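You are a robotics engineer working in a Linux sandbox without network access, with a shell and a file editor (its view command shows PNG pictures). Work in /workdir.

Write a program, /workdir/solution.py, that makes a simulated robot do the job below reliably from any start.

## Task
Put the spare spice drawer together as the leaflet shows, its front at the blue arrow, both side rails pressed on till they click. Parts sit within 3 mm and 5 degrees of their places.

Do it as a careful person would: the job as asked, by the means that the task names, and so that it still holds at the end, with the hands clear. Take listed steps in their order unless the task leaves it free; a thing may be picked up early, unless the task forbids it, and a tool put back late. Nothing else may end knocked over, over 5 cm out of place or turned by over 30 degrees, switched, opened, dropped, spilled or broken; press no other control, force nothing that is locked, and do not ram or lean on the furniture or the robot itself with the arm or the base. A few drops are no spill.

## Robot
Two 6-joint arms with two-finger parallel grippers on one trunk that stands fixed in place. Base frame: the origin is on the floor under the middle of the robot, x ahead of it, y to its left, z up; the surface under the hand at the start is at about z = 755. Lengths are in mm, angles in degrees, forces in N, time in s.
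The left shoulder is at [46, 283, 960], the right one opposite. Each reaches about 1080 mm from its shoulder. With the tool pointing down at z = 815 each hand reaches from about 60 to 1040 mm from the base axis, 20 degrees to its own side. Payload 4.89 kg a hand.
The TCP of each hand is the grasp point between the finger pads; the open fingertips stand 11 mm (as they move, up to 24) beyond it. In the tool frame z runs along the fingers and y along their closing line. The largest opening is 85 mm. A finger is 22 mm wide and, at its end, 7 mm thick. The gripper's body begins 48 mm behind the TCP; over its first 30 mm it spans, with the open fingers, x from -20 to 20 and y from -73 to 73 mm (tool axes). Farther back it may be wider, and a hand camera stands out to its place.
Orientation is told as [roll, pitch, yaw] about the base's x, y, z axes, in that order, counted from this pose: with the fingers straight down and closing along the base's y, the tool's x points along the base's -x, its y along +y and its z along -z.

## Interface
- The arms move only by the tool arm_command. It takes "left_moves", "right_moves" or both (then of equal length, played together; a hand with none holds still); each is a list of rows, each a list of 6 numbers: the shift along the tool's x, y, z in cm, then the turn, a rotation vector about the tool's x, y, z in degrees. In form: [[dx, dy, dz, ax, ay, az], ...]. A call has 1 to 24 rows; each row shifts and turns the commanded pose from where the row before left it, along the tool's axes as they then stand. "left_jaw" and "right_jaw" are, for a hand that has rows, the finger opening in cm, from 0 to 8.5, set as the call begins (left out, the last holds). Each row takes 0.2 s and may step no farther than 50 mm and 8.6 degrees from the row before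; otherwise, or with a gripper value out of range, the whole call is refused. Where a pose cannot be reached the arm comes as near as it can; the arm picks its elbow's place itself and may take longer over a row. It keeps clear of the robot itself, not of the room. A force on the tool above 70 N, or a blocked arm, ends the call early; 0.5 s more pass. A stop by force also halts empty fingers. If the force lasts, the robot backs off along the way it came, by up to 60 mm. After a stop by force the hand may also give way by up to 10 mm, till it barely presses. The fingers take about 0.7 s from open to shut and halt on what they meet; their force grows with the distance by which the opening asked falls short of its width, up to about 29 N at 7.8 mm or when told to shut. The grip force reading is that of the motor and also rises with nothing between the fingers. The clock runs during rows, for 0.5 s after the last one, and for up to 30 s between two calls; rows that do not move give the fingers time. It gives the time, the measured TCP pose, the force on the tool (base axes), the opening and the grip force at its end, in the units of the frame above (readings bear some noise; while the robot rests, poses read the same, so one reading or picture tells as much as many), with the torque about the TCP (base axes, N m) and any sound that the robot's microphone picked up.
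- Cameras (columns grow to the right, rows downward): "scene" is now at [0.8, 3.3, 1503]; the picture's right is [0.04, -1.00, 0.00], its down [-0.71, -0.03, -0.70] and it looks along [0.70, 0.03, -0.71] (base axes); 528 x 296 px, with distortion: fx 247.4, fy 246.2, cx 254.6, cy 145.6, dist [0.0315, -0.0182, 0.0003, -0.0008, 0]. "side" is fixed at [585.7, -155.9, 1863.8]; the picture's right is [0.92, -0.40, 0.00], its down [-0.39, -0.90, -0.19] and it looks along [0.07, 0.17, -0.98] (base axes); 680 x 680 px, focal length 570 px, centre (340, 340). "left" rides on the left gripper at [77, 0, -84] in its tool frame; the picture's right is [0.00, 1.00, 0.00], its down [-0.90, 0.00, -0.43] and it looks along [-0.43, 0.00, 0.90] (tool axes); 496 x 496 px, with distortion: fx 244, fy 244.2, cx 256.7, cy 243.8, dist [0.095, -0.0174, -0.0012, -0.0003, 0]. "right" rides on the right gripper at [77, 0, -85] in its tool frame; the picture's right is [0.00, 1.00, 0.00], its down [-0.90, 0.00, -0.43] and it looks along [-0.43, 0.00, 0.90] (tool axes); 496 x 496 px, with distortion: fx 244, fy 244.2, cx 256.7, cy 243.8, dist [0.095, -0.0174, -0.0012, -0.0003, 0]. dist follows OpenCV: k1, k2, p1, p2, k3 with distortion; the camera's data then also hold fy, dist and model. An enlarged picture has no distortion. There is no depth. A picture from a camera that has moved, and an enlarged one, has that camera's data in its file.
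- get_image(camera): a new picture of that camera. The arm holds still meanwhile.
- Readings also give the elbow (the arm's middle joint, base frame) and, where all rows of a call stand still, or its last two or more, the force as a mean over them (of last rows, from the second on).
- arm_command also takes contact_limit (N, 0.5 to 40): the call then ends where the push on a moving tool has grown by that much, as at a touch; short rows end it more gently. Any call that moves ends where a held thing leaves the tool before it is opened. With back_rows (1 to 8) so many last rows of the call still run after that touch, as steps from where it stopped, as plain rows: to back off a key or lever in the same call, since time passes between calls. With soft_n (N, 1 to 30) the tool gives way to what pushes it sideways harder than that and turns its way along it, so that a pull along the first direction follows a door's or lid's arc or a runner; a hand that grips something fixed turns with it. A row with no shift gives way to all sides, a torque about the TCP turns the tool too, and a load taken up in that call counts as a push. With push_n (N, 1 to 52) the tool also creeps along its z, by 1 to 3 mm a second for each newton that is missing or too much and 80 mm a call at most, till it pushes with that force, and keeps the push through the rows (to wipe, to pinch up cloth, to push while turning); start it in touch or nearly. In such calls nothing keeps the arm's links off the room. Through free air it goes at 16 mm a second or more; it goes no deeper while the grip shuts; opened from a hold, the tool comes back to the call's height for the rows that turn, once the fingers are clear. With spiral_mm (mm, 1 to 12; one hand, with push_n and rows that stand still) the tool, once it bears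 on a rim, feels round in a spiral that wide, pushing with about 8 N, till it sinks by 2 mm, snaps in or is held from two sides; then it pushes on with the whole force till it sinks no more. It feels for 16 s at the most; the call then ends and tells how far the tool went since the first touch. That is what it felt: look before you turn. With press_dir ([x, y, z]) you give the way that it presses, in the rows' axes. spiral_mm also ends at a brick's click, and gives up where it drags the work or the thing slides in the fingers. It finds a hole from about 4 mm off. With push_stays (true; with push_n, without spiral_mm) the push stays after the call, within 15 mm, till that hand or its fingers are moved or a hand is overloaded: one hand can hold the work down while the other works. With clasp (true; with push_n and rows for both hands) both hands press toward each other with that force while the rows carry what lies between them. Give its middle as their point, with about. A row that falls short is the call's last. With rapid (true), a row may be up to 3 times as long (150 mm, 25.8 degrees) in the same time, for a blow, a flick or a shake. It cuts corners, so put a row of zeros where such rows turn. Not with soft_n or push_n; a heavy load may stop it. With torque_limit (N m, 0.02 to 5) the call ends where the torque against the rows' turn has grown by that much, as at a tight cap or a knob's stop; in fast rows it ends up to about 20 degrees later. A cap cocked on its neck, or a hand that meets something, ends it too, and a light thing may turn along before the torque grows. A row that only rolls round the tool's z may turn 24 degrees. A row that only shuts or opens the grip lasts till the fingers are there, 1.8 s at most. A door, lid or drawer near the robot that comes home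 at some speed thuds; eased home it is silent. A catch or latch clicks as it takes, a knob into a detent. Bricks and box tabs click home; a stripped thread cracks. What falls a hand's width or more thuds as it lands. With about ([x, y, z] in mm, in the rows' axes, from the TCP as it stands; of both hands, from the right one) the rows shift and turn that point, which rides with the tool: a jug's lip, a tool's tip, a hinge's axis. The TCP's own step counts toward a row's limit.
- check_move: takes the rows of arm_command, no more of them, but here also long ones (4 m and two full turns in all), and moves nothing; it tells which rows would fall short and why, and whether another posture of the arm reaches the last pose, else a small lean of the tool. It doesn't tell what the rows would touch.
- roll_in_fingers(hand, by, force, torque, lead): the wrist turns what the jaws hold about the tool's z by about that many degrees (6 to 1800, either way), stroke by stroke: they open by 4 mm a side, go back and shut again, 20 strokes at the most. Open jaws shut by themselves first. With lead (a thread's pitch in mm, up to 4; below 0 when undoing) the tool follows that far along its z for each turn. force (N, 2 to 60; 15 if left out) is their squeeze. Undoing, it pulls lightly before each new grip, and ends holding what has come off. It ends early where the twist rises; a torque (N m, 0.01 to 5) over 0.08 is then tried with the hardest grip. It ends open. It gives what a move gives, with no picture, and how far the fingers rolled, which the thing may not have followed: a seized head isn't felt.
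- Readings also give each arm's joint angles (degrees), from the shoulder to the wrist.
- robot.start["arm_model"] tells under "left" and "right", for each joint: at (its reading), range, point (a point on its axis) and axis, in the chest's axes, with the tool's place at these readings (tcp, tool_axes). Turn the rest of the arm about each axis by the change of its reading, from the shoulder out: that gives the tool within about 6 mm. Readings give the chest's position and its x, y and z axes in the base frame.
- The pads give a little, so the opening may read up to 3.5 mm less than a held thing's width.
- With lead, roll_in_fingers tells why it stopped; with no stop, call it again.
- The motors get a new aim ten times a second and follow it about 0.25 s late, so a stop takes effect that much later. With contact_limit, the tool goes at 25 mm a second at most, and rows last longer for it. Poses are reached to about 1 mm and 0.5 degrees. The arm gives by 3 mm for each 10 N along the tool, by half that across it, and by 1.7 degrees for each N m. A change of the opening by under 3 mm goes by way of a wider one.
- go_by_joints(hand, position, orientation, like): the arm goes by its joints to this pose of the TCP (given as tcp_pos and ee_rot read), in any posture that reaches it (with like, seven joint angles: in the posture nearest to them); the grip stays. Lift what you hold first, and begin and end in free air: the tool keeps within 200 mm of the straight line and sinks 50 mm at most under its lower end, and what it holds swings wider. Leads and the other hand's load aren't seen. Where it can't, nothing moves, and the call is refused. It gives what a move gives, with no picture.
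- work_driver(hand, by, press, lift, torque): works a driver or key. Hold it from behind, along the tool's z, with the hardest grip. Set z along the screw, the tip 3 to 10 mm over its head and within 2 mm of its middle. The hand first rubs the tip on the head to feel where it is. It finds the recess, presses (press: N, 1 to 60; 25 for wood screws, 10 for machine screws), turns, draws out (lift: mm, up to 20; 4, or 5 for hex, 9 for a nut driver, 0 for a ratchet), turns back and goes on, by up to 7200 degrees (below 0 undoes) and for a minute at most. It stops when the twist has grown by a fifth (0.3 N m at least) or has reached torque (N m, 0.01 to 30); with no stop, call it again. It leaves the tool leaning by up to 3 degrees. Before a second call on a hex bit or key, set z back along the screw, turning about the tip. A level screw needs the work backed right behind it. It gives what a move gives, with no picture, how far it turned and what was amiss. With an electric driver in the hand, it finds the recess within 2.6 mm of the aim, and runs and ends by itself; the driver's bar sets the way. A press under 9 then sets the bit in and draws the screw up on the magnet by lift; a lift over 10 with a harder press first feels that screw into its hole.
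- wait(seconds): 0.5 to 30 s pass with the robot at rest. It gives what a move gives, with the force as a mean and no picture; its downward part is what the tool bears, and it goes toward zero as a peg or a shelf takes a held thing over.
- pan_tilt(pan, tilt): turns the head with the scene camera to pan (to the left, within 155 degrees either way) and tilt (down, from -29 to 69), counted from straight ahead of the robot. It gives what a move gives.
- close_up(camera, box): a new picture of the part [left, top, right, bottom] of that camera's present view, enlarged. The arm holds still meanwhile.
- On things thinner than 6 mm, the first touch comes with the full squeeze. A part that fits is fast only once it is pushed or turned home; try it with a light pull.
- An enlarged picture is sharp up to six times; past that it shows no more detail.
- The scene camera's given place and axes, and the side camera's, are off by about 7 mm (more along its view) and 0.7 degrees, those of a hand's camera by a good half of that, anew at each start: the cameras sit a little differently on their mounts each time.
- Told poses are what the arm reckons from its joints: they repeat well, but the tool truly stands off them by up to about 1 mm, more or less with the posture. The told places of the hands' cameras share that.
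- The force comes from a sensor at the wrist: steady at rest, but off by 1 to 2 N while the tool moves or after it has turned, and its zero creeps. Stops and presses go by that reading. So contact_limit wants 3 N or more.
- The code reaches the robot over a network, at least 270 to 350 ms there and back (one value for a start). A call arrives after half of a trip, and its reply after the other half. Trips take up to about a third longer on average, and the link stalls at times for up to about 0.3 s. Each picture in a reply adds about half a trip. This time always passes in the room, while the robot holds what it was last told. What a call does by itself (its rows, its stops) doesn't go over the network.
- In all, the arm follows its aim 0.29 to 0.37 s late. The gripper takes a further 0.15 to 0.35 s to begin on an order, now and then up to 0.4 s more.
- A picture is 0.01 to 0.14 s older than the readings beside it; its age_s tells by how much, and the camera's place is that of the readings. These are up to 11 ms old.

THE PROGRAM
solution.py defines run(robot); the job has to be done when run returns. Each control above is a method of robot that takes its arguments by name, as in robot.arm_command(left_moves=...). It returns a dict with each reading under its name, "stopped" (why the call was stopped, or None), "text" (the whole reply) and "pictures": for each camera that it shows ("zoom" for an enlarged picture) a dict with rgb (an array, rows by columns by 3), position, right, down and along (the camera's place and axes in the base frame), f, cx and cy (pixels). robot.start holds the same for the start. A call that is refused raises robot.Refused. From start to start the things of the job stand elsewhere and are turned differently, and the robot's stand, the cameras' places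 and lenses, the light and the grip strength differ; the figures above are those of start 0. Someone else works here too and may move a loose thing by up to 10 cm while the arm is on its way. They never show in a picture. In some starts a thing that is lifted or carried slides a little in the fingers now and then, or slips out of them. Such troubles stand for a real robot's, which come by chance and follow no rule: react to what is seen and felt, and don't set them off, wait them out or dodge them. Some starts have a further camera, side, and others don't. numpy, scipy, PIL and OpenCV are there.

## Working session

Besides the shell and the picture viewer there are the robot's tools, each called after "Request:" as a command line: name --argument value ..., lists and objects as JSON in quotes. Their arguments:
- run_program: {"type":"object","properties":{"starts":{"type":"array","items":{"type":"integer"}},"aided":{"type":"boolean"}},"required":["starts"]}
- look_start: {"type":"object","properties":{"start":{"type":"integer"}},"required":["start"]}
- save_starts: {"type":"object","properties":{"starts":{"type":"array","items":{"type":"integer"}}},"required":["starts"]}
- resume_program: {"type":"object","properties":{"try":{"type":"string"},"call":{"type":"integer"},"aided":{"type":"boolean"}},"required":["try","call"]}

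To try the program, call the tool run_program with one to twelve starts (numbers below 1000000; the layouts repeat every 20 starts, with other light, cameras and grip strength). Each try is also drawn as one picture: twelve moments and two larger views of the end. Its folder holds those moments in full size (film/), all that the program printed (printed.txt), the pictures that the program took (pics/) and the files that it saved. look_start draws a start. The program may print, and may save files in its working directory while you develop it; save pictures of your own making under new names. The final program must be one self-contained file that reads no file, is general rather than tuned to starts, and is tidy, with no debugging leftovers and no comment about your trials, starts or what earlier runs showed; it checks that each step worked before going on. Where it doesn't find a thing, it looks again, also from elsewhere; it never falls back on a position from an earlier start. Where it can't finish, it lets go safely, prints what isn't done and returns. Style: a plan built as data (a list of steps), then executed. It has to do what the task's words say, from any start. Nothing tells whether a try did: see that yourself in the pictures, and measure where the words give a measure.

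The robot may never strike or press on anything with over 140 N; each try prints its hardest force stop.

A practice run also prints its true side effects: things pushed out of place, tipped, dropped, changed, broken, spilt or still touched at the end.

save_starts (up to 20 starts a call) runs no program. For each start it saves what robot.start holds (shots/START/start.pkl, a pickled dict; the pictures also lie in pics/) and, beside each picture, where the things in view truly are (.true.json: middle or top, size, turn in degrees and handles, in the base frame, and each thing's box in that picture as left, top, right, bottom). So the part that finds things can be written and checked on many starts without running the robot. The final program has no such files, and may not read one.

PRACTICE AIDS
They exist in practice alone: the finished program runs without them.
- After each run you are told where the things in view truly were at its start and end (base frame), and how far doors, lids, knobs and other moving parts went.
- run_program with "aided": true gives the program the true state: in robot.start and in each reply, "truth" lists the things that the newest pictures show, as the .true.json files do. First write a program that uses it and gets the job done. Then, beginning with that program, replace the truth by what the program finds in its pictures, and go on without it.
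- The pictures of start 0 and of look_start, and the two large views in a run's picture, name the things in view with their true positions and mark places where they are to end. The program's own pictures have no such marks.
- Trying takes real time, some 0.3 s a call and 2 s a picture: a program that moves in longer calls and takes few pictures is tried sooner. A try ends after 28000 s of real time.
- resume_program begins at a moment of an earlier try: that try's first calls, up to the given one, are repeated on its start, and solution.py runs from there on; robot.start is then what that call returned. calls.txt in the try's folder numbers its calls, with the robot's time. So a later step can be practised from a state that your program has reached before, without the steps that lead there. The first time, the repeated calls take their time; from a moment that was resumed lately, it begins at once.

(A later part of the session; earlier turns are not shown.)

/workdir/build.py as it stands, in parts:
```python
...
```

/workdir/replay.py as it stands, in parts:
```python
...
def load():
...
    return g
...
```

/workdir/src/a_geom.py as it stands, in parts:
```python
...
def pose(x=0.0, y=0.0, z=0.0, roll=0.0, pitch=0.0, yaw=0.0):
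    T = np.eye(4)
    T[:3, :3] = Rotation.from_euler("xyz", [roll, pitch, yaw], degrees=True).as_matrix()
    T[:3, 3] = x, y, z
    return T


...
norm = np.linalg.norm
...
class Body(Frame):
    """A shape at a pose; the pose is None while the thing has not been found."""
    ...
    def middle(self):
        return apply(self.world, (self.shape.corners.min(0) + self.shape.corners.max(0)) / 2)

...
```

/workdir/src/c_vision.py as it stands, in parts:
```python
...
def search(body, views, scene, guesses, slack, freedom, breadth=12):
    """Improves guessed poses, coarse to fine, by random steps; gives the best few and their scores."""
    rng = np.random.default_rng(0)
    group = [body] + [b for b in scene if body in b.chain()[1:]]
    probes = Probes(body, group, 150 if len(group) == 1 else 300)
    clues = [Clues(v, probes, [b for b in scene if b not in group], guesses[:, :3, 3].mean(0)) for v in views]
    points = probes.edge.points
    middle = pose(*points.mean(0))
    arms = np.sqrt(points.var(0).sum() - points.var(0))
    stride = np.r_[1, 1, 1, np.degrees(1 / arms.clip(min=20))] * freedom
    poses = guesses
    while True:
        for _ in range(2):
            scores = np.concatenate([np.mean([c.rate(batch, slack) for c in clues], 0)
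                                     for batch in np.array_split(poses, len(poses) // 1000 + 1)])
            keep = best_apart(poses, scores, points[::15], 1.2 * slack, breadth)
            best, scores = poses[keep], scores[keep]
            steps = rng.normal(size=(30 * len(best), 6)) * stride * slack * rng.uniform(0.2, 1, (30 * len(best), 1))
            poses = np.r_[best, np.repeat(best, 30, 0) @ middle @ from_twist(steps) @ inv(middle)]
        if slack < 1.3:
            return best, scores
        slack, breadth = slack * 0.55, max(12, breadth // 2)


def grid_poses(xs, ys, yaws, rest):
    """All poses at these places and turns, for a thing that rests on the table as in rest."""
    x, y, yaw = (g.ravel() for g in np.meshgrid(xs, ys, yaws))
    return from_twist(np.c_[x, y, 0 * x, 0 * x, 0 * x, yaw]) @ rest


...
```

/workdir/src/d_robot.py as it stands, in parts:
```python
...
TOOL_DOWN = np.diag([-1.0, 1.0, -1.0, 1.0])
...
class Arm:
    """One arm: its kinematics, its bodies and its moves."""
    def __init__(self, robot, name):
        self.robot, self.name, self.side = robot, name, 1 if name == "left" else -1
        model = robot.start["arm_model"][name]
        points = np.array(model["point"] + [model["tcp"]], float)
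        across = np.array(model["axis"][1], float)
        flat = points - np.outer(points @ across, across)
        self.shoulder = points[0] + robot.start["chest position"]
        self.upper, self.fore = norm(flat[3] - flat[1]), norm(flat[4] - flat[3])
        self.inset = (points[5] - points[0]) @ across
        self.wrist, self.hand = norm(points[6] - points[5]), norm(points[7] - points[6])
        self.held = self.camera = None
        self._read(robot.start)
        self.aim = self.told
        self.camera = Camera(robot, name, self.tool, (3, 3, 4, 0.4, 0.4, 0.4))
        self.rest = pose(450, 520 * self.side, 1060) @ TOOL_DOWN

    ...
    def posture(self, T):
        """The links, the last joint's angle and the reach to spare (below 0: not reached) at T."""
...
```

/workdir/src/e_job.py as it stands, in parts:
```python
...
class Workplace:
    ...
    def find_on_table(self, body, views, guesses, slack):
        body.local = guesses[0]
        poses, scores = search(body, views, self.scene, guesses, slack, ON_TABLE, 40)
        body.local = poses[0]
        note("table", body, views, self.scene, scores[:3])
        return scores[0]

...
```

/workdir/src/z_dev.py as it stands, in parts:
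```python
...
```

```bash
            arm.move(straight(arm.aim, high, 45) + arm.swing(high, arm.rest, 45), jaw=85)
        area = np.array(list(itertools.product((420, 1050), (-560, 620), (self.table, self.table + 120))))
        views = self.shoot([self.head], area)
        self.balance(views[0])
        for step in PLAN:
            if step.rack:
                self.things[step.name].local, self.things[step.name].parent = step.slot, self.things[step.rack]
        flat, xs = pose(z=self.table), np.arange(460, 930, 20)
        for name, ys in (("panel rack", np.arange(60, 560, 20)), ("fittings rack", np.arange(-540, -60, 20))):
            self.find_on_table(self.things[name], views, grid_poses(xs, ys, np.arange(-50, 51, 10), flat), 12)
        self.find_on_table(self.base, views, grid_poses(xs, np.arange(-200, 260, 20), np.arange(-90, 90, 10), flat), 12)
        foot = Body("foot", Shape([Box(even(1), even(1), even(1), "white")]))
        leaflet = self.things["leaflet"]
        leaflet.local, leaflet.parent = pose(z=5, pitch=30), foot
        self.find_on_table(foot, views, grid_poses(xs + 180, np.arange(-100, 460, 20), np.arange(-18, 19, 6), flat), 12)

    def calibrate(self):
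        """Works out how the cameras truly sit from several looks at the base, and which end is its front."""
        base, views = self.base, []
        rough = base.local

        def look(camera):
            view = self.shoot([camera], base.corners, 35)[0]
            self.balance(view)
            guesses = poses_around(rough, (12, 12, 3, 0, 0, 2), 1500)
            base.local = search(base, [view], self.scene, guesses, 5, np.array([1, 1, 1, 0.1, 0.1, 1]))[0][0]
            fit([view], [base], self.scene, {base: (20, 20, 20, 1, 1, 3)}, (2, 1.5, 1, 0.5))
            note("calib", base, [view], self.scene, match([view], base, self.scene))
            view.stand = Frame(rough @ inv(base.local) @ view.stand.local, anchor=view.stand.anchor)
            base.local = rough
            views.append(view)

        look(self.head)
        for arm in self.arms:
            for heading, dip in ((15, 50), (-20, 88), (-75, 48)):
                self.travel(arm, self.viewpoint(arm, base.middle, heading * arm.side, dip, 330))
                look(arm.camera)
        spreads = {base: (30, 30, 2, 0.03, 0.03, 5)}
        spreads.update({view.stand: STAND_SPREAD for view in views})
        spreads.update({view.camera.mount: view.camera.spread for view in views})
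        fit(views, [base], self.scene, spreads)
        self.table = base.local[2, 3]
        blue = [sum(view.is_colour("blue", view.tones_at(apply(T, [BLUE_ARROW]))).sum() for view in views)
                for T in (base.local, base.local @ pose(yaw=180))]
        if blue[1] > blue[0]:
            base.local = base.local @ pose(yaw=180)
        note("calibrated", base, views, self.scene, blue, match(views, base, self.scene),
             *[to_twist(c.mount.local) for c in self.cameras])

    @property
    def cameras(self):
        return [arm.camera for arm in self.arms] + [self.head]

    def settle(self, body, views, spread, freedom=ANY_WAY, count=600):
        """Looks for the body around its last pose and fits it to the views; tells how well it matches."""
        slack = np.clip(max(spread[:3]) / 2, 2, 9)
        poses, _ = search(body, views, self.scene, poses_around(body.world, spread, count), slack, freedom)
        results = []
        for T in [body.world] + list(poses[:2]):
            body.put(T, body.parent)
            fit(views, [body], self.scene, {body: 3 * freedom + 0.02}, (1.2, 0.6))
            results.append((match(views, body, self.scene), body.local))
        found, body.local = max(results, key=lambda r: r[0].share + r[0].weakest / 3)
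        note("settle", body, views, self.scene, *[r[0] for r in results])
        return found

    def refine(self, views, spreads):
        """Fits bodies together with the poses of the cameras that see them."""
        stands = {view.stand: STAND_SPREAD for view in views}
        fit(views, list(spreads), self.scene, {**spreads, **stands}, (0.8, 0.35))

    def inspect_rack(self, arm, rack):
        self.travel(arm, self.viewpoint(arm, rack.middle, 0, 72, 380))
        views = self.shoot([arm.camera], rack.corners, 70)
        self.settle(rack, views, (10, 10, 0, 0, 0, 3), ON_TABLE)
        self.travel(arm, arm.rest)
        views += self.shoot([arm.camera, self.head], rack.corners, 70)
        for step in PLAN:
            if step.rack == rack.name:
                part = self.things[step.name]
                if not good(self.settle(part, views, (2, 4, 1, 0.5, 2, 1))):
                    self.settle(part, views, (18, 18, 6, 2, 6, 12), count=8000)

    def find_clip(self):
        clip = self.things["label clip"]
        area = np.array(list(itertools.product((420, 1050), (-560, 620), (self.table, self.table + 120))))
        view = self.shoot([self.head], area)[0]
        count, labels, stats, middles = cv2.connectedComponentsWithStats(view.is_colour("red", view.tones).astype(np.uint8))
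        spots = []
        for stat, middle in zip(stats[1:], middles[1:]):
            ray = view.rays(middle)[0]
            depth = (self.table + 15 - view.eye[2]) / ray[2]
            size = stat[4] * (depth / view.f) ** 2
            if 200 < size < 2500:
                spots.append((view.eye + ray * depth, size))
        note("spots", None, [], [], *[np.r_[s[0], s[1]] for s in spots])
        for spot, size in sorted(spots, key=lambda s: norm(s[0] - self.base.middle)):
            views = self.shoot(self.cameras, spot[None], 60)
            steps = np.arange(-12, 13, 4)
            self.find_on_table(clip, views, grid_poses(spot[0] + steps, spot[1] + steps, np.arange(0, 360, 12), pose(z=self.table)), 4)
            self.settle(clip, views, (2, 2, 0, 0, 0, 4), ON_TABLE)
            return


def good(found):
    return found.share > 0.45 and found.weakest > 0.15


# ---------------------------------------------------------------------------------- the work

# A hold: the arm, the tool's pose in the part's frame, the part's width and the opening before it.
Hold = namedtuple("Hold", "arm tool width opening")
HOVER = 7       # a part is lined up so far above its first touch


def tool_poses(grip, leans):
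    """The tool's poses in the part's frame for a grip, with the lean about the closing line of each."""
    for flip, lean in itertools.product(SIDES, leans):
        T = axes_pose(grip.point, grip.approach, flip * np.cross(grip.closing, grip.approach)) @ pose(pitch=lean)
        bite = (grip.bite - 8 * abs(np.sin(np.radians(lean)))) / np.cos(np.radians(lean))
        yield T @ pose(z=bite - fingertip(grip.width)), lean


class Assembly(Workplace):
    def seats(self, step):
        seat = self.things[step.host].world @ step.seat
        return [seat, seat @ pose(yaw=180)] if step.kind.reversible else [seat]

    def seat(self, step):
        """The part's seat, the way round that is nearer to its pose."""
        return min(self.seats(step), key=lambda seat: gap(seat, self.things[step.name].world)[1])

    def reachable(self, arm, T, part, openings, rise):
        """The reach to spare if the hand can work at T and rise from there, else None."""
        spare = min(arm.posture(pose).spare for pose in (T, shifted(T, Z * rise)))
        if spare > 0 and all(self.clearance(arm.bodies(T, opening), [part]) > 1.5 for opening in openings):
            return spare
        return None

    def choose_hold(self, step):
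        part, options = self.things[step.name], []
        for arm, (rank, grip), seat in itertools.product(self.arms, enumerate(step.kind.grips), self.seats(step)):
            for tool, lean in tool_poses(grip, (0, -12, 12, -24, 24, -34, 34)):
                ends = [arm.posture(shifted(T @ tool, Z * 70)) for T in (part.world, seat)]
                cost = (abs(lean) + abs(grip.point[1]) / 2 + sum(abs(e.roll) for e in ends) / 25
                        + 30 * (part.middle[1] * arm.side < -60) + sum(max(0, 40 - e.spare) for e in ends) / 4)
                options.append((cost, Hold(arm, tool, grip.width, grip.width + 16), seat))
        for cost, hold, seat in sorted(options, key=lambda o: o[0]):
            if (self.reachable(hold.arm, part.world @ hold.tool, part, (hold.width, hold.opening), 70)
                    and self.reachable(hold.arm, seat @ hold.tool, part, (hold.width, hold.width + 8), step.travel + 30)):
                note("hold", None, [], [], hold.arm.name, cost, to_twist(hold.tool))
                return hold, seat
        raise Trouble("no grip serves")

    def take(self, step, hold, seat):
        part, arm = self.things[step.name], hold.arm
        other = self.other(arm)
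        busy = [b for T in (part.world, seat) for rise in (0, 110) for b in arm.bodies(shifted(T @ hold.tool, Z * rise), 30)]
        watch = self.viewpoint(other, seat[:3, 3] + Z * 40, -70 * other.side, 42, 340, busy)
        self.travel(arm, shifted(part.world @ hold.tool, Z * 60), jaw=max(hold.opening, 30))
        self.travel(other, watch, jaw=85)
        views = self.shoot(self.cameras, part.corners, 20)
        if not good(self.settle(part, views, (2, 3, 1, 0.5, 2, 1))):
            raise Trouble("not where it was")
        self.refine(views, {part: (3,) * 6})
        grip = arm.told @ inv(arm.tool.world) @ part.world @ hold.tool
        above = shifted(grip, Z * 35)
        arm.move(straight(arm.aim, above), jaw=hold.opening)
        arm.move(straight(above, grip), contact_limit=8)
        arm.set_jaw(0)
        if not -4.5 < arm.width - hold.width < 2:
            raise Trouble("width")
        part.local, part.parent, arm.held = inv(hold.tool), arm.tool, part
        arm.move(straight(arm.aim, shifted(arm.aim, Z * 30), 8), pause=0)

    def line_up(self, arm, step, seat):
        part, host = self.things[step.name], self.things[step.host]
        lift = pose(z=step.travel + HOVER)
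        self.travel(arm, shifted(seat @ lift @ inv(part.local), Z * 12))
        for attempt in range(4):
            views = self.shoot(self.cameras, np.r_[part.corners, apply(seat, part.shape.corners)], 25)
            if attempt == 0:
                self.settle(self.base, views, (2, 2, 0, 0, 0, 1), ON_TABLE)
                self.settle(part, views, (1, 4, 4, 4, 1, 0.5), count=1500)
            spreads = {host: (0.5, 0.5, 0.2, 0.1, 0.5, 0.3), self.base: (2, 2, 0.1, 0.02, 0.02, 1), part: (2,) * 6}
            self.refine(views, spreads)
            seat = self.seat(step)
            off = apply(inv(seat @ lift) @ part.world, part.shape.corners) - part.shape.corners
            note("line", part, views, self.scene, match(views, part, self.scene), match(views, self.base, self.scene),
                 to_twist(inv(seat @ lift) @ part.world), to_twist(self.base.local))
            if abs(off[:, :2]).max() < 1.0 and abs(off[:, 2]).max() < 2.5:
                return
            arm.move(straight(arm.aim, arm.aim @ inv(arm.tool.world) @ seat @ lift @ inv(part.local), 8), pause=2)

    def push_home(self, arm, step):
        part = self.things[step.name]
        depth = (part.world[2, 3] - self.seat(step)[2, 3])
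        floor = arm.told[2, 3] - depth
        arm.follow(straight(arm.aim, shifted(arm.aim, -Z * (depth + 1)), 4), contact_limit=8)
        note("pushed", None, [], [], arm.told[2, 3] - floor)
        if step.press:
            arm.follow([], pause=10, push_n=step.press, spiral_mm=3, press_dir=list(-arm.aim[2, :3]))
            note("pressed", None, [], [], arm.told[2, 3] - floor)
        if arm.told[2, 3] - floor > 2:
            raise Trouble("does not go down")

    def let_go(self, arm, step):
        part = arm.held
        arm.held = None
        part.put(part.world, self.things[step.host])
        arm.set_jaw(arm.width + 10)
        arm.move(straight(arm.aim, shifted(arm.aim, Z * 55), 15), pause=2)
        views = self.shoot(self.cameras, part.corners, 25)
        self.refine(views, {self.base: (2, 2, 0.1, 0.02, 0.02, 1)})
        part.put(self.seat(step), part.parent)
        self.settle(part, views, (1, 1, 2, 1, 1, 0.5))
        note("seated", None, [], [], to_twist(inv(self.seat(step)) @ part.world))

    def carry_out(self, step):
        hold, seat = self.choose_hold(step)
        self.take(step, hold, seat)
        self.line_up(hold.arm, step, seat)
        self.push_home(hold.arm, step)
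        self.let_go(hold.arm, step)


def run(robot):
    job = Assembly(robot)
    job.survey()
    job.calibrate()
    for arm, rack in zip(job.arms, ("panel rack", "fittings rack")):
        job.inspect_rack(arm, job.things[rack])
    job.find_clip()
    for step in PLAN:
        job.carry_out(step)
    for arm in job.arms:
        job.travel(arm, arm.rest)
E
cat > src/z_dev.py <<'E'


# ---- development harness (not part of the final program)
import pickle as _pk, time as _tm, traceback as _tb, os as _os, builtins as _bi
np.set_printoptions(precision=2, suppress=True, linewidth=220)
_LOG = {"n": 0, "f": None, "call": 0, "t0": _tm.time(), "dir": "."}
def _fmt(x):
    if isinstance(x, Match): return "M(%.2f %.2f)" % x[:2]
    if isinstance(x, (float, np.floating)): return "%.2f" % x
    if isinstance(x, np.ndarray): return "[" + " ".join("%.2f" % v for v in x.ravel()) + "]"
    return str(x)
def _log(*a):
    if _LOG["f"] is None: _LOG["f"] = open(_LOG["dir"] + "/log.txt", "w")
    _LOG["f"].write(" ".join(_fmt(x) for x in a) + "\n"); _LOG["f"].flush()
def _rpy(T): return np.r_[T[:3, 3], Rotation.from_matrix(T[:3, :3]).as_euler("xyz", degrees=True)]
def _overlay(view, bodies, scene, name):
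    im = (255 * (view.rgb / 255) ** 0.75).astype(np.uint8).copy()
    for t in traces_of([view], bodies, scene, 1.5):
        for p, tr in zip(t.pixels, t.misfit(0.5)[1]):
            cv2.circle(im, tuple(int(x) for x in np.round(p * 16)), 10, (0, 255, 0) if tr > .5 else (255, 0, 0), -1, cv2.LINE_AA, 4)
    if view.camera.name != "scene": im = im[::-1, ::-1].copy()
    cv2.putText(im, name + " " + view.camera.name, (3, 12), cv2.FONT_HERSHEY_PLAIN, 1, (255, 255, 0))
    return np.pad(im, ((0, 496 - im.shape[0]), (0, 0), (0, 0)))
def note(tag, body, views, scene, *a):
    _LOG["n"] += 1
    known = body is not None and all(f.local is not None for f in body.chain())
    _log("#%d" % _LOG["n"], "%ds" % (_tm.time() - _LOG["t0"]), tag, *([body.name, _rpy(body.local)] if known else []), *a)
    if views:
        im = np.hstack([_overlay(v, [body] if known else [], scene, "%d %s" % (_LOG["n"], tag)) for v in views[:5]])
        cv2.imwrite(_LOG["dir"] + "/n%03d.jpg" % _LOG["n"], im[..., ::-1])
def print(*a):
    _log("PRINT", *a); _bi.print(*a)
class _Spy:
    def __init__(s, robot):
        s.r, s.start, s.Refused = robot, robot.start, robot.Refused
        s.f = None if getattr(robot, "replay", 0) else open("replies.pkl", "wb"); s.keep("start", {}, robot.start)
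    def keep(s, n, kw, r):
        if s.f:
            r = dict(r); r["pictures"] = {c: {**p, "rgb": cv2.imencode(".png", p["rgb"])[1] if n == "start" else None} for c, p in r.get("pictures", {}).items()}
            _pk.dump((n, kw, r), s.f); s.f.flush()
    def __getattr__(s, n):
        def call(**kw):
            r = getattr(s.r, n)(**kw); _LOG["call"] += 1; s.keep(n, kw, r)
            if n == "arm_command":
                for h in ("left", "right"):
                    if h + "_moves" in kw:
                        extra = [l for l in r["text"].split("\n") if not l.startswith(("left", "right", "chest", "head", "time_s"))]
                        _log("  c%d t%.0f %s n%d" % (_LOG["call"], r["time_s"], h[0].upper(), len(kw[h + "_moves"])), {k.replace(h + "_", ""): np.round(v, 1).tolist() for k, v in kw.items() if "moves" not in k} or "",
                             r[h + "_tcp_pos"], r[h + "_ee_rot"], "F", r[h + "_force"], "w", r[h + "_width"], *extra, *(["STOP", r["stopped"]] if r["stopped"] and r["stopped"] not in " ".join(extra) else []))
            return r
        return call
_run = run
def run(robot):
    try: _run(_Spy(robot))
    except Exception: _log(_tb.format_exc()); _bi.print(_tb.format_exc()[-300:])
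    _log("END %ds" % (_tm.time() - _LOG["t0"]))
E
cat > build.py <<'E'
"""python3 build.py [final]: concatenates src/*.py; 'final' strips note(...) calls and the harness."""
import sys,glob,ast
final='final' in sys.argv
s=''.join(open(f).read() for f in sorted(glob.glob('/workdir/src/*.py')) if not(final and 'z_dev' in f))
if final:
    lines=s.split('\n');drop=set()
    for n in ast.walk(ast.parse(s)):
        if isinstance(n,ast.Expr) and isinstance(n.value,ast.Call) and getattr(n.value.func,'id','')=='note': drop|=set(range(n.lineno-1,n.end_lineno))
    s='\n'.join(l for i,l in enumerate(lines) if i not in drop)
ast.parse(s)
open('/workdir/solution.py','w').write(s);print(len(s.split('\n')),'lines')
E
cat > replay.py <<'E'
"""python3 replay.py RUN: feeds a run's recorded replies to the current sources; output in rp/"""
import os;os.environ['OPENBLAS_NUM_THREADS']='1'
import sys,glob,pickle,cv2,shutil,numpy as np
from PIL import Image
def records(run):
    d=glob.glob(f'/workdir/runs/{int(run):03d}_*')[0];f=open(d+'/replies.pkl','rb');out=[]
    pics=iter(sorted(glob.glob(d+'/pics/*_zoom.png'),key=lambda p:int(os.path.basename(p).split('_')[0])))
    while True:
        try: n,kw,r=pickle.load(f)
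        except EOFError: return out
        for c,p in r['pictures'].items():
            if n=='start': p['rgb']=cv2.imdecode(p['rgb'],1)
            elif c=='zoom': p['file']=next(pics,None)
        out.append((n,kw,r))
class Replay:
    replay=1
    class Refused(Exception): pass
    def __init__(s,run): s.rec=records(run);s.start=s.rec[0][2];s.i=0
    def __getattr__(s,name):
        def call(**kw):
            s.i+=1
            if s.i>=len(s.rec): raise SystemExit('end of record')
            n,k,r=s.rec[s.i]
            if n!=name or k.get('camera')!=kw.get('camera') or ('left_moves' in k)!=('left_moves' in kw): raise SystemExit(f'diverged at call {s.i}: {n} vs {name}')
            r=dict(r);r['pictures']={c:{**p,'rgb':np.array(Image.open(p['file']).convert('RGB'))} for c,p in r['pictures'].items()}
            return r
        return call
def load():
    g={'__name__':'sol'}
    for f in sorted(glob.glob('/workdir/src/*.py')): exec(compile(open(f).read(),f,'exec'),g)
    shutil.rmtree('/workdir/rp',ignore_errors=True);os.makedirs('/workdir/rp');g['_LOG']['dir']='/workdir/rp'
    return g
if __name__=='__main__': load()['run'](Replay(sys.argv[1]))
E
python3 build.py; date
```

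```text
1328 lines
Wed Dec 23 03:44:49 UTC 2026
```

Request:
run_program --starts '[0]' --aided true

```text
start 0: the program ran to its end; ended at 6 s after 3 calls; force stops 0; side effects: none; picture: runs/006_start0/film.png
truly, at the start (base frame, mm): drawer base middle [709.0, 33.0, 784.0], turned -99.0 degrees; back panel middle [805.0, 331.0, 790.0], turned -93.0 degrees; drawer front middle [789.0, -348.0, 806.0], turned -99.0 degrees; lengthwise divider middle [753.0, 334.0, 784.0], turned -93.0 degrees; cross divider middle [698.0, 337.0, 784.0], turned -93.0 degrees; cross divider middle [643.0, 340.0, 784.0], turned -93.0 degrees; cross divider middle [588.0, 344.0, 784.0], turned -93.0 degrees; bar handle middle [699.0, -334.0, 793.0], turned -99.0 degrees; label clip middle [961.0, -261.0, 766.0], turned -55.0 degrees; side rail middle [572.0, -314.0, 780.0], turned -9.0 degrees; side rail middle [621.0, -322.0, 780.0], turned -9.0 degrees; fittings rack middle [685.0, -332.0, 778.0], turned -99.0 degrees; panel rack middle [698.0, 337.0, 762.0], turned -93.0 degrees; leaflet middle [970.0, 224.0, 888.0], turned -91.0 degrees
truly, at the end (base frame, mm): drawer base middle [709.0, 33.0, 784.0], turned -99.0 degrees; back panel middle [805.0, 331.0, 790.0], turned -93.0 degrees; drawer front middle [789.0, -348.0, 806.0], turned -99.0 degrees; lengthwise divider middle [753.0, 334.0, 784.0], turned -93.0 degrees; cross divider middle [698.0, 337.0, 784.0], turned -93.0 degrees; cross divider middle [643.0, 340.0, 784.0], turned -93.0 degrees; cross divider middle [588.0, 344.0, 784.0], turned -93.0 degrees; bar handle middle [699.0, -334.0, 793.0], turned -99.0 degrees; label clip middle [961.0, -261.0, 766.0], turned -55.0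 degrees; side rail middle [572.0, -314.0, 780.0], turned -9.0 degrees; side rail middle [621.0, -322.0, 780.0], turned -9.0 degrees; fittings rack middle [685.0, -332.0, 778.0], turned -99.0 degrees; panel rack middle [698.0, 337.0, 762.0], turned -93.0 degrees
^^^^^^^^^^^
  File "solution.py", line 662, in search
    probes = Probes(body, group, 150 if len(group) == 1 else 300)
  File "solution.py", line 590, in __init__
    points, normals, colours = body.shape.skin
    ^^^^^^^^^^^^^^^^^^^^^^^^
ValueError: not enough values to unpack (expected 3, got 0)
```

```bash
cd /workdir; wc -l src/*; cat > ed.py <<'E'
def sub(f,a,b,n=1):
    p='/workdir/src/'+f; s=open(p).read()
    assert s.count(a)>=1,('missing',a[:60])
    assert n==0 or s.count(a)==n,('count',s.count(a),a[:60])
    open(p,'w').write(s.replace(a,b))
def between(f,a,b,new):
    p='/workdir/src/'+f; s=open(p).read()
    assert s.count(a)==1,('count',s.count(a),a)
    i=s.index(a); j=s.index(b,i+1) if b else len(s)
    open(p,'w').write(s[:i]+new+s[j:])
E
python3 - <<'E'
from ed import *
sub('c_vision.py','''    middle = pose(*points.mean(0))
    arms = np.sqrt(points.var(0).sum() - points.var(0))
''','''    middle = pose(*points.mean(0))
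    if not freedom[3]:
        middle[:3, :3] = guesses[0, :3, :3].T
    extent = (points @ middle[:3, :3]).var(0)
    arms = np.sqrt(extent.sum() - extent)
''')
between('e_job.py','        foot = Body(','    def calibrate','''        leaning = pose(z=self.table + 5, pitch=30)
        guesses = grid_poses(xs + 180, np.arange(-100, 460, 20), np.arange(-18, 19, 6), leaning)
        self.find_on_table(self.things["leaflet"], views, guesses, 12)

''')
E
python3 build.py; python3 replay.py 6; cat rp/log.txt
```

```text
  263 src/a_geom.py
  101 src/b_models.py
  329 src/c_vision.py
  173 src/d_robot.py
  405 src/e_job.py
   56 src/z_dev.py
 1327 total
1330 lines
Traceback (most recent call last):
  File "/workdir/replay.py", line 33, in <module>
    if __name__=='__main__': load()['run'](Replay(sys.argv[1]))
                                           ~~~~~~^^^^^^^^^^^^^
  File "/workdir/replay.py", line 18, in __init__
    def __init__(s,run): s.rec=records(run);s.start=s.rec[0][2];s.i=0
                               ~~~~~~~^^^^^
  File "/workdir/replay.py", line 6, in records
    d=glob.glob(f'/workdir/runs/{int(run):03d}_*')[0];f=open(d+'/replies.pkl','rb');out=[]
                                                        ~~~~^^^^^^^^^^^^^^^^^^^^^^^
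FileNotFoundError: [Errno 2] No such file or directory: '/workdir/runs/006_start0/replies.pkl'
cat: rp/log.txt: No such file or directory
```

Request:
run_program --starts '[0]' --aided true

```text
start 0: the program ran to its end; ended at 52 s after 14 calls; force stops 0; side effects: none; picture: runs/007_start0/film.png
truly, at the start (base frame, mm): drawer base middle [709.0, 33.0, 784.0], turned -99.0 degrees; back panel middle [805.0, 331.0, 790.0], turned -93.0 degrees; drawer front middle [789.0, -348.0, 806.0], turned -99.0 degrees; lengthwise divider middle [753.0, 334.0, 784.0], turned -93.0 degrees; cross divider middle [698.0, 337.0, 784.0], turned -93.0 degrees; cross divider middle [643.0, 340.0, 784.0], turned -93.0 degrees; cross divider middle [588.0, 344.0, 784.0], turned -93.0 degrees; bar handle middle [699.0, -334.0, 793.0], turned -99.0 degrees; label clip middle [961.0, -261.0, 766.0], turned -55.0 degrees; side rail middle [572.0, -314.0, 780.0], turned -9.0 degrees; side rail middle [621.0, -322.0, 780.0], turned -9.0 degrees; fittings rack middle [685.0, -332.0, 778.0], turned -99.0 degrees; panel rack middle [698.0, 337.0, 762.0], turned -93.0 degrees; leaflet middle [970.0, 224.0, 888.0], turned -91.0 degrees
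truly, at the end (base frame, mm): drawer base middle [709.0, 33.0, 784.0], turned -99.0 degrees; back panel middle [805.0, 331.0, 790.0], turned -93.0 degrees; drawer front middle [789.0, -348.0, 806.0], turned -99.0 degrees; lengthwise divider middle [753.0, 334.0, 784.0], turned -93.0 degrees; cross divider middle [698.0, 337.0, 784.0], turned -93.0 degrees; cross divider middle [643.0, 340.0, 784.0], turned -93.0 degrees; cross divider middle [588.0, 344.0, 784.0], turned -93.0 degrees; bar handle middle [699.0, -334.0, 793.0], turned -99.0 degrees; label clip middle [961.0, -261.0, 766.0], turned -55.0 degrees; side rail middle [572.0, -314.0, 780.0], turned -9.0 degrees; side rail middle [621.0, -322.0, 780.0], turned -9.0 degrees; leaflet middle [970.0, 224.0, 888.0], turned -91.0 degrees; panel rack middle [698.0, 337.0, 762.0], turned -93.0 degrees
~~~~~~^^^^^^^^^^^^^^^^^^^^^^^^^^^^^^^^^^^^^^^^^^^^^^^^^^^^^^^^^^^^^^^^^^^^^
  File "solution.py", line 994, in travel
    arm.move(poses, jaw=jaw, pause=2)
    ~~~~~~~~^^^^^^^^^^^^^^^^^^^^^^^^^
  File "solution.py", line 860, in move
    raise Trouble(stopped)
<run_path>.Trouble: the arm fell short
```

```bash
cd /workdir; ls runs/007_start0 runs/006_start0; cat runs/007_start0/log.txt | head -30
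```

```text
runs/006_start0:
calls.txt
film
film.png
log.txt
n001.jpg
n002.jpg
n003.jpg
pics
printed.txt
solution.py

runs/007_start0:
calls.txt
film
film.png
log.txt
n001.jpg
n002.jpg
n003.jpg
n004.jpg
n005.jpg
n006.jpg
n007.jpg
n008.jpg
n009.jpg
pics
printed.txt
solution.py
  c1 t3 L n10 {'jaw': 8.5} [450.4, 519.7, 1060.2] [-0.1, -0.1, -0.1] F [0.0, 0.1, 0.0] w 85.30
  c2 t6 R n10 {'jaw': 8.5} [450.2, -520.3, 1059.6] [0.1, 0.1, 0.1] F [0.2, 0.7, 0.2] w 85.30
#1 11s table panel rack [714.67 344.89 755.00 0.00 0.00 -4.34] [0.18 0.18 0.17]
#2 14s table fittings rack [687.95 -336.49 755.00 0.00 0.00 -9.66] [0.28 0.27 0.27]
#3 15s table base [718.50 35.07 755.00 0.00 0.00 -10.56] [0.42 0.41 0.41]
#4 17s table leaflet [897.61 222.72 760.00 -0.00 30.00 -1.67] [0.48 0.48 0.48]
#5 26s calib base [706.01 33.66 769.98 0.95 -0.04 -9.51] M(0.74 0.66)
  c5 t22 L n17  [617.1, 8.3, 998.3] [0.1, -28.1, 15.0] F [-1.0, 1.6, 1.4] w 85.30
#6 37s calib base [708.83 36.73 757.49 0.11 -0.13 -8.57] M(0.84 0.75)
  c7 t28 L n14  [765.4, 18.9, 1017.9] [0.1, 10.0, -20.1] F [-0.5, -1.2, -0.9] w 85.30
#7 45s calib base [713.17 35.99 756.57 0.28 -0.06 -8.64] M(0.80 0.72)
  c9 t35 L n17  [691.0, 143.3, 995.3] [0.0, -30.0, -75.0] F [-2.9, -0.5, -3.4] w 85.30
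#8 55s calib base [715.26 33.13 757.30 -0.08 -0.09 -8.53] M(0.81 0.72)
  c11 t42 L n19  [450.9, 519.8, 1059.8] [0.0, -0.2, -0.1] F [-0.5, -0.5, -0.1] w 85.30
  c12 t47 R n18  [619.1, 62.7, 997.4] [0.0, -28.1, -15.0] F [0.5, 1.3, -1.7] w 85.30
#9 71s calib base [704.96 38.29 755.37 -0.02 -0.00 -8.38] M(0.79 0.66)
  c14 t52 R n14  [752.1, 52.1, 1013.3] [-1.5, 6.9, 17.3] F [0.1, 0.4, 0.9] w 85.30
Traceback (most recent call last):
  File "solution.py", line 1327, in run
    try: _run(_Spy(robot))
         ~~~~^^^^^^^^^^^^^
  File "solution.py", line 1266, in run
    job.calibrate()
    ~~~~~~~~~~~~~^^
  File "solution.py", line 1072, in calibrate
    self.travel(arm, self.viewpoint(arm, base.middle, heading * arm.side, dip, 330))
    ~~~~~~~~~~~^^^^^^^^^^^^^^^^^^^^^^^^^^^^^^^^^^^^^^^^^^^^^^^^^^^^^^^^^^^^^^^^^^^^^
  File "solution.py", line 994, in travel
    arm.move(poses, jaw=jaw, pause=2)
    ~~~~~~~~^^^^^^^^^^^^^^^^^^^^^^^^^
```

```bash
cd /workdir; sed -i 's/getattr(robot, "replay", 0)/type(robot).__name__ == "Replay"/' src/z_dev.py; cat > t1.py <<'E'
from replay import *
g=load();globals().update(g)
class R: start=pickle.load(open('shots/0/start.pkl','rb'))
for n in('left','right'):
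    a=Arm(R,n);print(a.shoulder,a.upper,a.fore,a.inset,a.wrist,a.hand)
    p=a.posture(a.told);print(p.roll,p.spare,p.links.rods[2][:2],R.start[n+'_elbow'])
for q in([752.1,52.1,1013.3,-1.5,6.9,17.3],[765.4,51,1017.9,0,10,20],[922.8,-273.3,955.1,0,3.5,0],[853.5, -358.7, 1016.9,0.0, 10.4, -8.8]):
    print(a.posture(pose(*q)@TOOL_DOWN)[1:])
E
python3 t1.py
```

```text
[ 59.8 420.  960. ] 424.9935787705317 392.0078952248732 -133.9785 141.42224011802386 142.00003521126328
-5.717601046491428 271.536387292884 (array([ 146.74,  411.3 , 1375.92]), array([ 512.23,  374.7 , 1239.  ])) [164.0, 403.0, 1371.8]
[  59.8 -420.   960. ] 425.00913303879366 392.01747331021613 134.03096 141.4515111266048 142.0001760562289
10.721095816635827 160.30547048715164 (array([  93.65, -413.59, 1383.61]), array([ 411.  , -353.51, 1161.46])) [85.2, -408.1, 1384.0]
(np.float64(7.823171433038565), np.float64(69.54889792292465))
(np.float64(4.433126915313055), np.float64(48.969279840920194))
(np.float64(0.8302122476518784), np.float64(58.20306616986477))
(np.float64(3.35613513535438), np.float64(98.34205542743211))
```

```bash
cd /workdir; python3 - <<'E'
from ed import *
sub('d_robot.py','''norm(points[6] - points[5]), norm(points[7] - points[6])''','''abs(np.array(model["axis"][5:]) @ (points[7] - points[5]))''')
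E
python3 t1.py; python3 build.py
```

```text
[ 59.8 420.  960. ] 424.9935787705317 392.0078952248732 -133.9785 99.92860000000003 242.07372000000004
-5.717601046491428 180.5848161443023 (array([ 164.81,  409.49, 1371.68]), array([ 553.52,  370.57, 1339.07])) [164.0, 403.0, 1371.8]
[  59.8 -420.   960. ] 425.00913303879366 392.01747331021613 134.03096 100.04621999999996 242.02766999999997
10.724826904057483 249.88592001061824 (array([  85.68, -415.1 , 1384.19]), array([ 451.52, -345.81, 1261.56])) [85.2, -408.1, 1384.0]
(np.float64(7.885980743673198), np.float64(-12.218086353150966))
(np.float64(4.345623723395341), np.float64(-36.15357024632101))
(np.float64(0.8244501320119141), np.float64(-11.82658272919241))
(np.float64(3.282979750996925), np.float64(11.248933928120891))
1330 lines
```

Request:
run_program --starts '[0]' --aided true

```text
start 0: the program ran to its end; ended at 722 s after 296 calls; force stops 0; side effects: none; picture: runs/008_start0/film.png
truly, at the start (base frame, mm): drawer base middle [709.0, 33.0, 784.0], turned -99.0 degrees; back panel middle [805.0, 331.0, 790.0], turned -93.0 degrees; drawer front middle [789.0, -348.0, 806.0], turned -99.0 degrees; lengthwise divider middle [753.0, 334.0, 784.0], turned -93.0 degrees; cross divider middle [698.0, 337.0, 784.0], turned -93.0 degrees; cross divider middle [643.0, 340.0, 784.0], turned -93.0 degrees; cross divider middle [588.0, 344.0, 784.0], turned -93.0 degrees; bar handle middle [699.0, -334.0, 793.0], turned -99.0 degrees; label clip middle [961.0, -261.0, 766.0], turned -55.0 degrees; side rail middle [572.0, -314.0, 780.0], turned -9.0 degrees; side rail middle [621.0, -322.0, 780.0], turned -9.0 degrees; fittings rack middle [685.0, -332.0, 778.0], turned -99.0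 degrees; panel rack middle [698.0, 337.0, 762.0], turned -93.0 degrees; leaflet middle [970.0, 224.0, 888.0], turned -91.0 degrees
truly, at the end (base frame, mm): drawer base middle [706.0, 36.0, 784.0], turned -100.0 degrees; back panel middle [793.0, 22.0, 792.0], turned -100.0 degrees; drawer front middle [608.0, 52.0, 801.0], turned -100.0 degrees; lengthwise divider middle [706.0, 36.0, 786.0], turned 171.0 degrees; cross divider middle [663.0, 43.0, 786.0], turned 81.0 degrees; cross divider middle [706.0, 36.0, 786.0], turned 81.0 degrees; cross divider middle [749.0, 29.0, 786.0], turned 80.0 degrees; bar handle middle [582.0, 56.0, 827.0], turned -100.0 degrees; label clip middle [597.0, 53.0, 836.0], turned -100.0 degrees; side rail middle [689.0, -67.0, 821.0], turned -99.0 degrees; side rail middle [723.0, 138.0, 823.0], turned -99.0 degrees; fittings rack middle [685.0, -332.0, 778.0], turned -99.0 degrees; panel rack middle [698.0, 337.0, 762.0], turned -93.0 degrees
```

```bash
cd /workdir && ls && ls runs runs/008_start0 | head -80 && wc -l src/*.py
```

```text
build.py
devlib.py
ed.py
explib.py
m1.py
m2.py
m3.py
mont.py
pics
replay.py
rp
runs
shots
show_truth.py
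solution.py
src
start0
t1.py
v
runs:
002_start0
003_start0
004_start0
005_start0
006_start0
007_start0
008_start0

runs/008_start0:
calls.txt
film
film.png
log.txt
n001.jpg
n002.jpg
n003.jpg
n004.jpg
n005.jpg
n006.jpg
n007.jpg
n008.jpg
n009.jpg
n010.jpg
n011.jpg
n012.jpg
n013.jpg
n014.jpg
n015.jpg
n016.jpg
n017.jpg
n018.jpg
n019.jpg
n020.jpg
n021.jpg
n022.jpg
n023.jpg
n025.jpg
n026.jpg
n028.jpg
n029.jpg
n030.jpg
n031.jpg
n032.jpg
n034.jpg
n037.jpg
n038.jpg
n039.jpg
n040.jpg
n041.jpg
n043.jpg
n046.jpg
n047.jpg
n048.jpg
n049.jpg
n050.jpg
n051.jpg
n052.jpg
n054.jpg
n057.jpg
n058.jpg
n059.jpg
n060.jpg
n061.jpg
n062.jpg
n064.jpg
n067.jpg
n068.jpg
n069.jpg
n070.jpg
n071.jpg
n073.jpg
n076.jpg
n077.jpg
n078.jpg
n079.jpg
n080.jpg
n082.jpg
n085.jpg
n086.jpg
  263 src/a_geom.py
  101 src/b_models.py
  332 src/c_vision.py
  173 src/d_robot.py
  404 src/e_job.py
   56 src/z_dev.py
 1329 total
```

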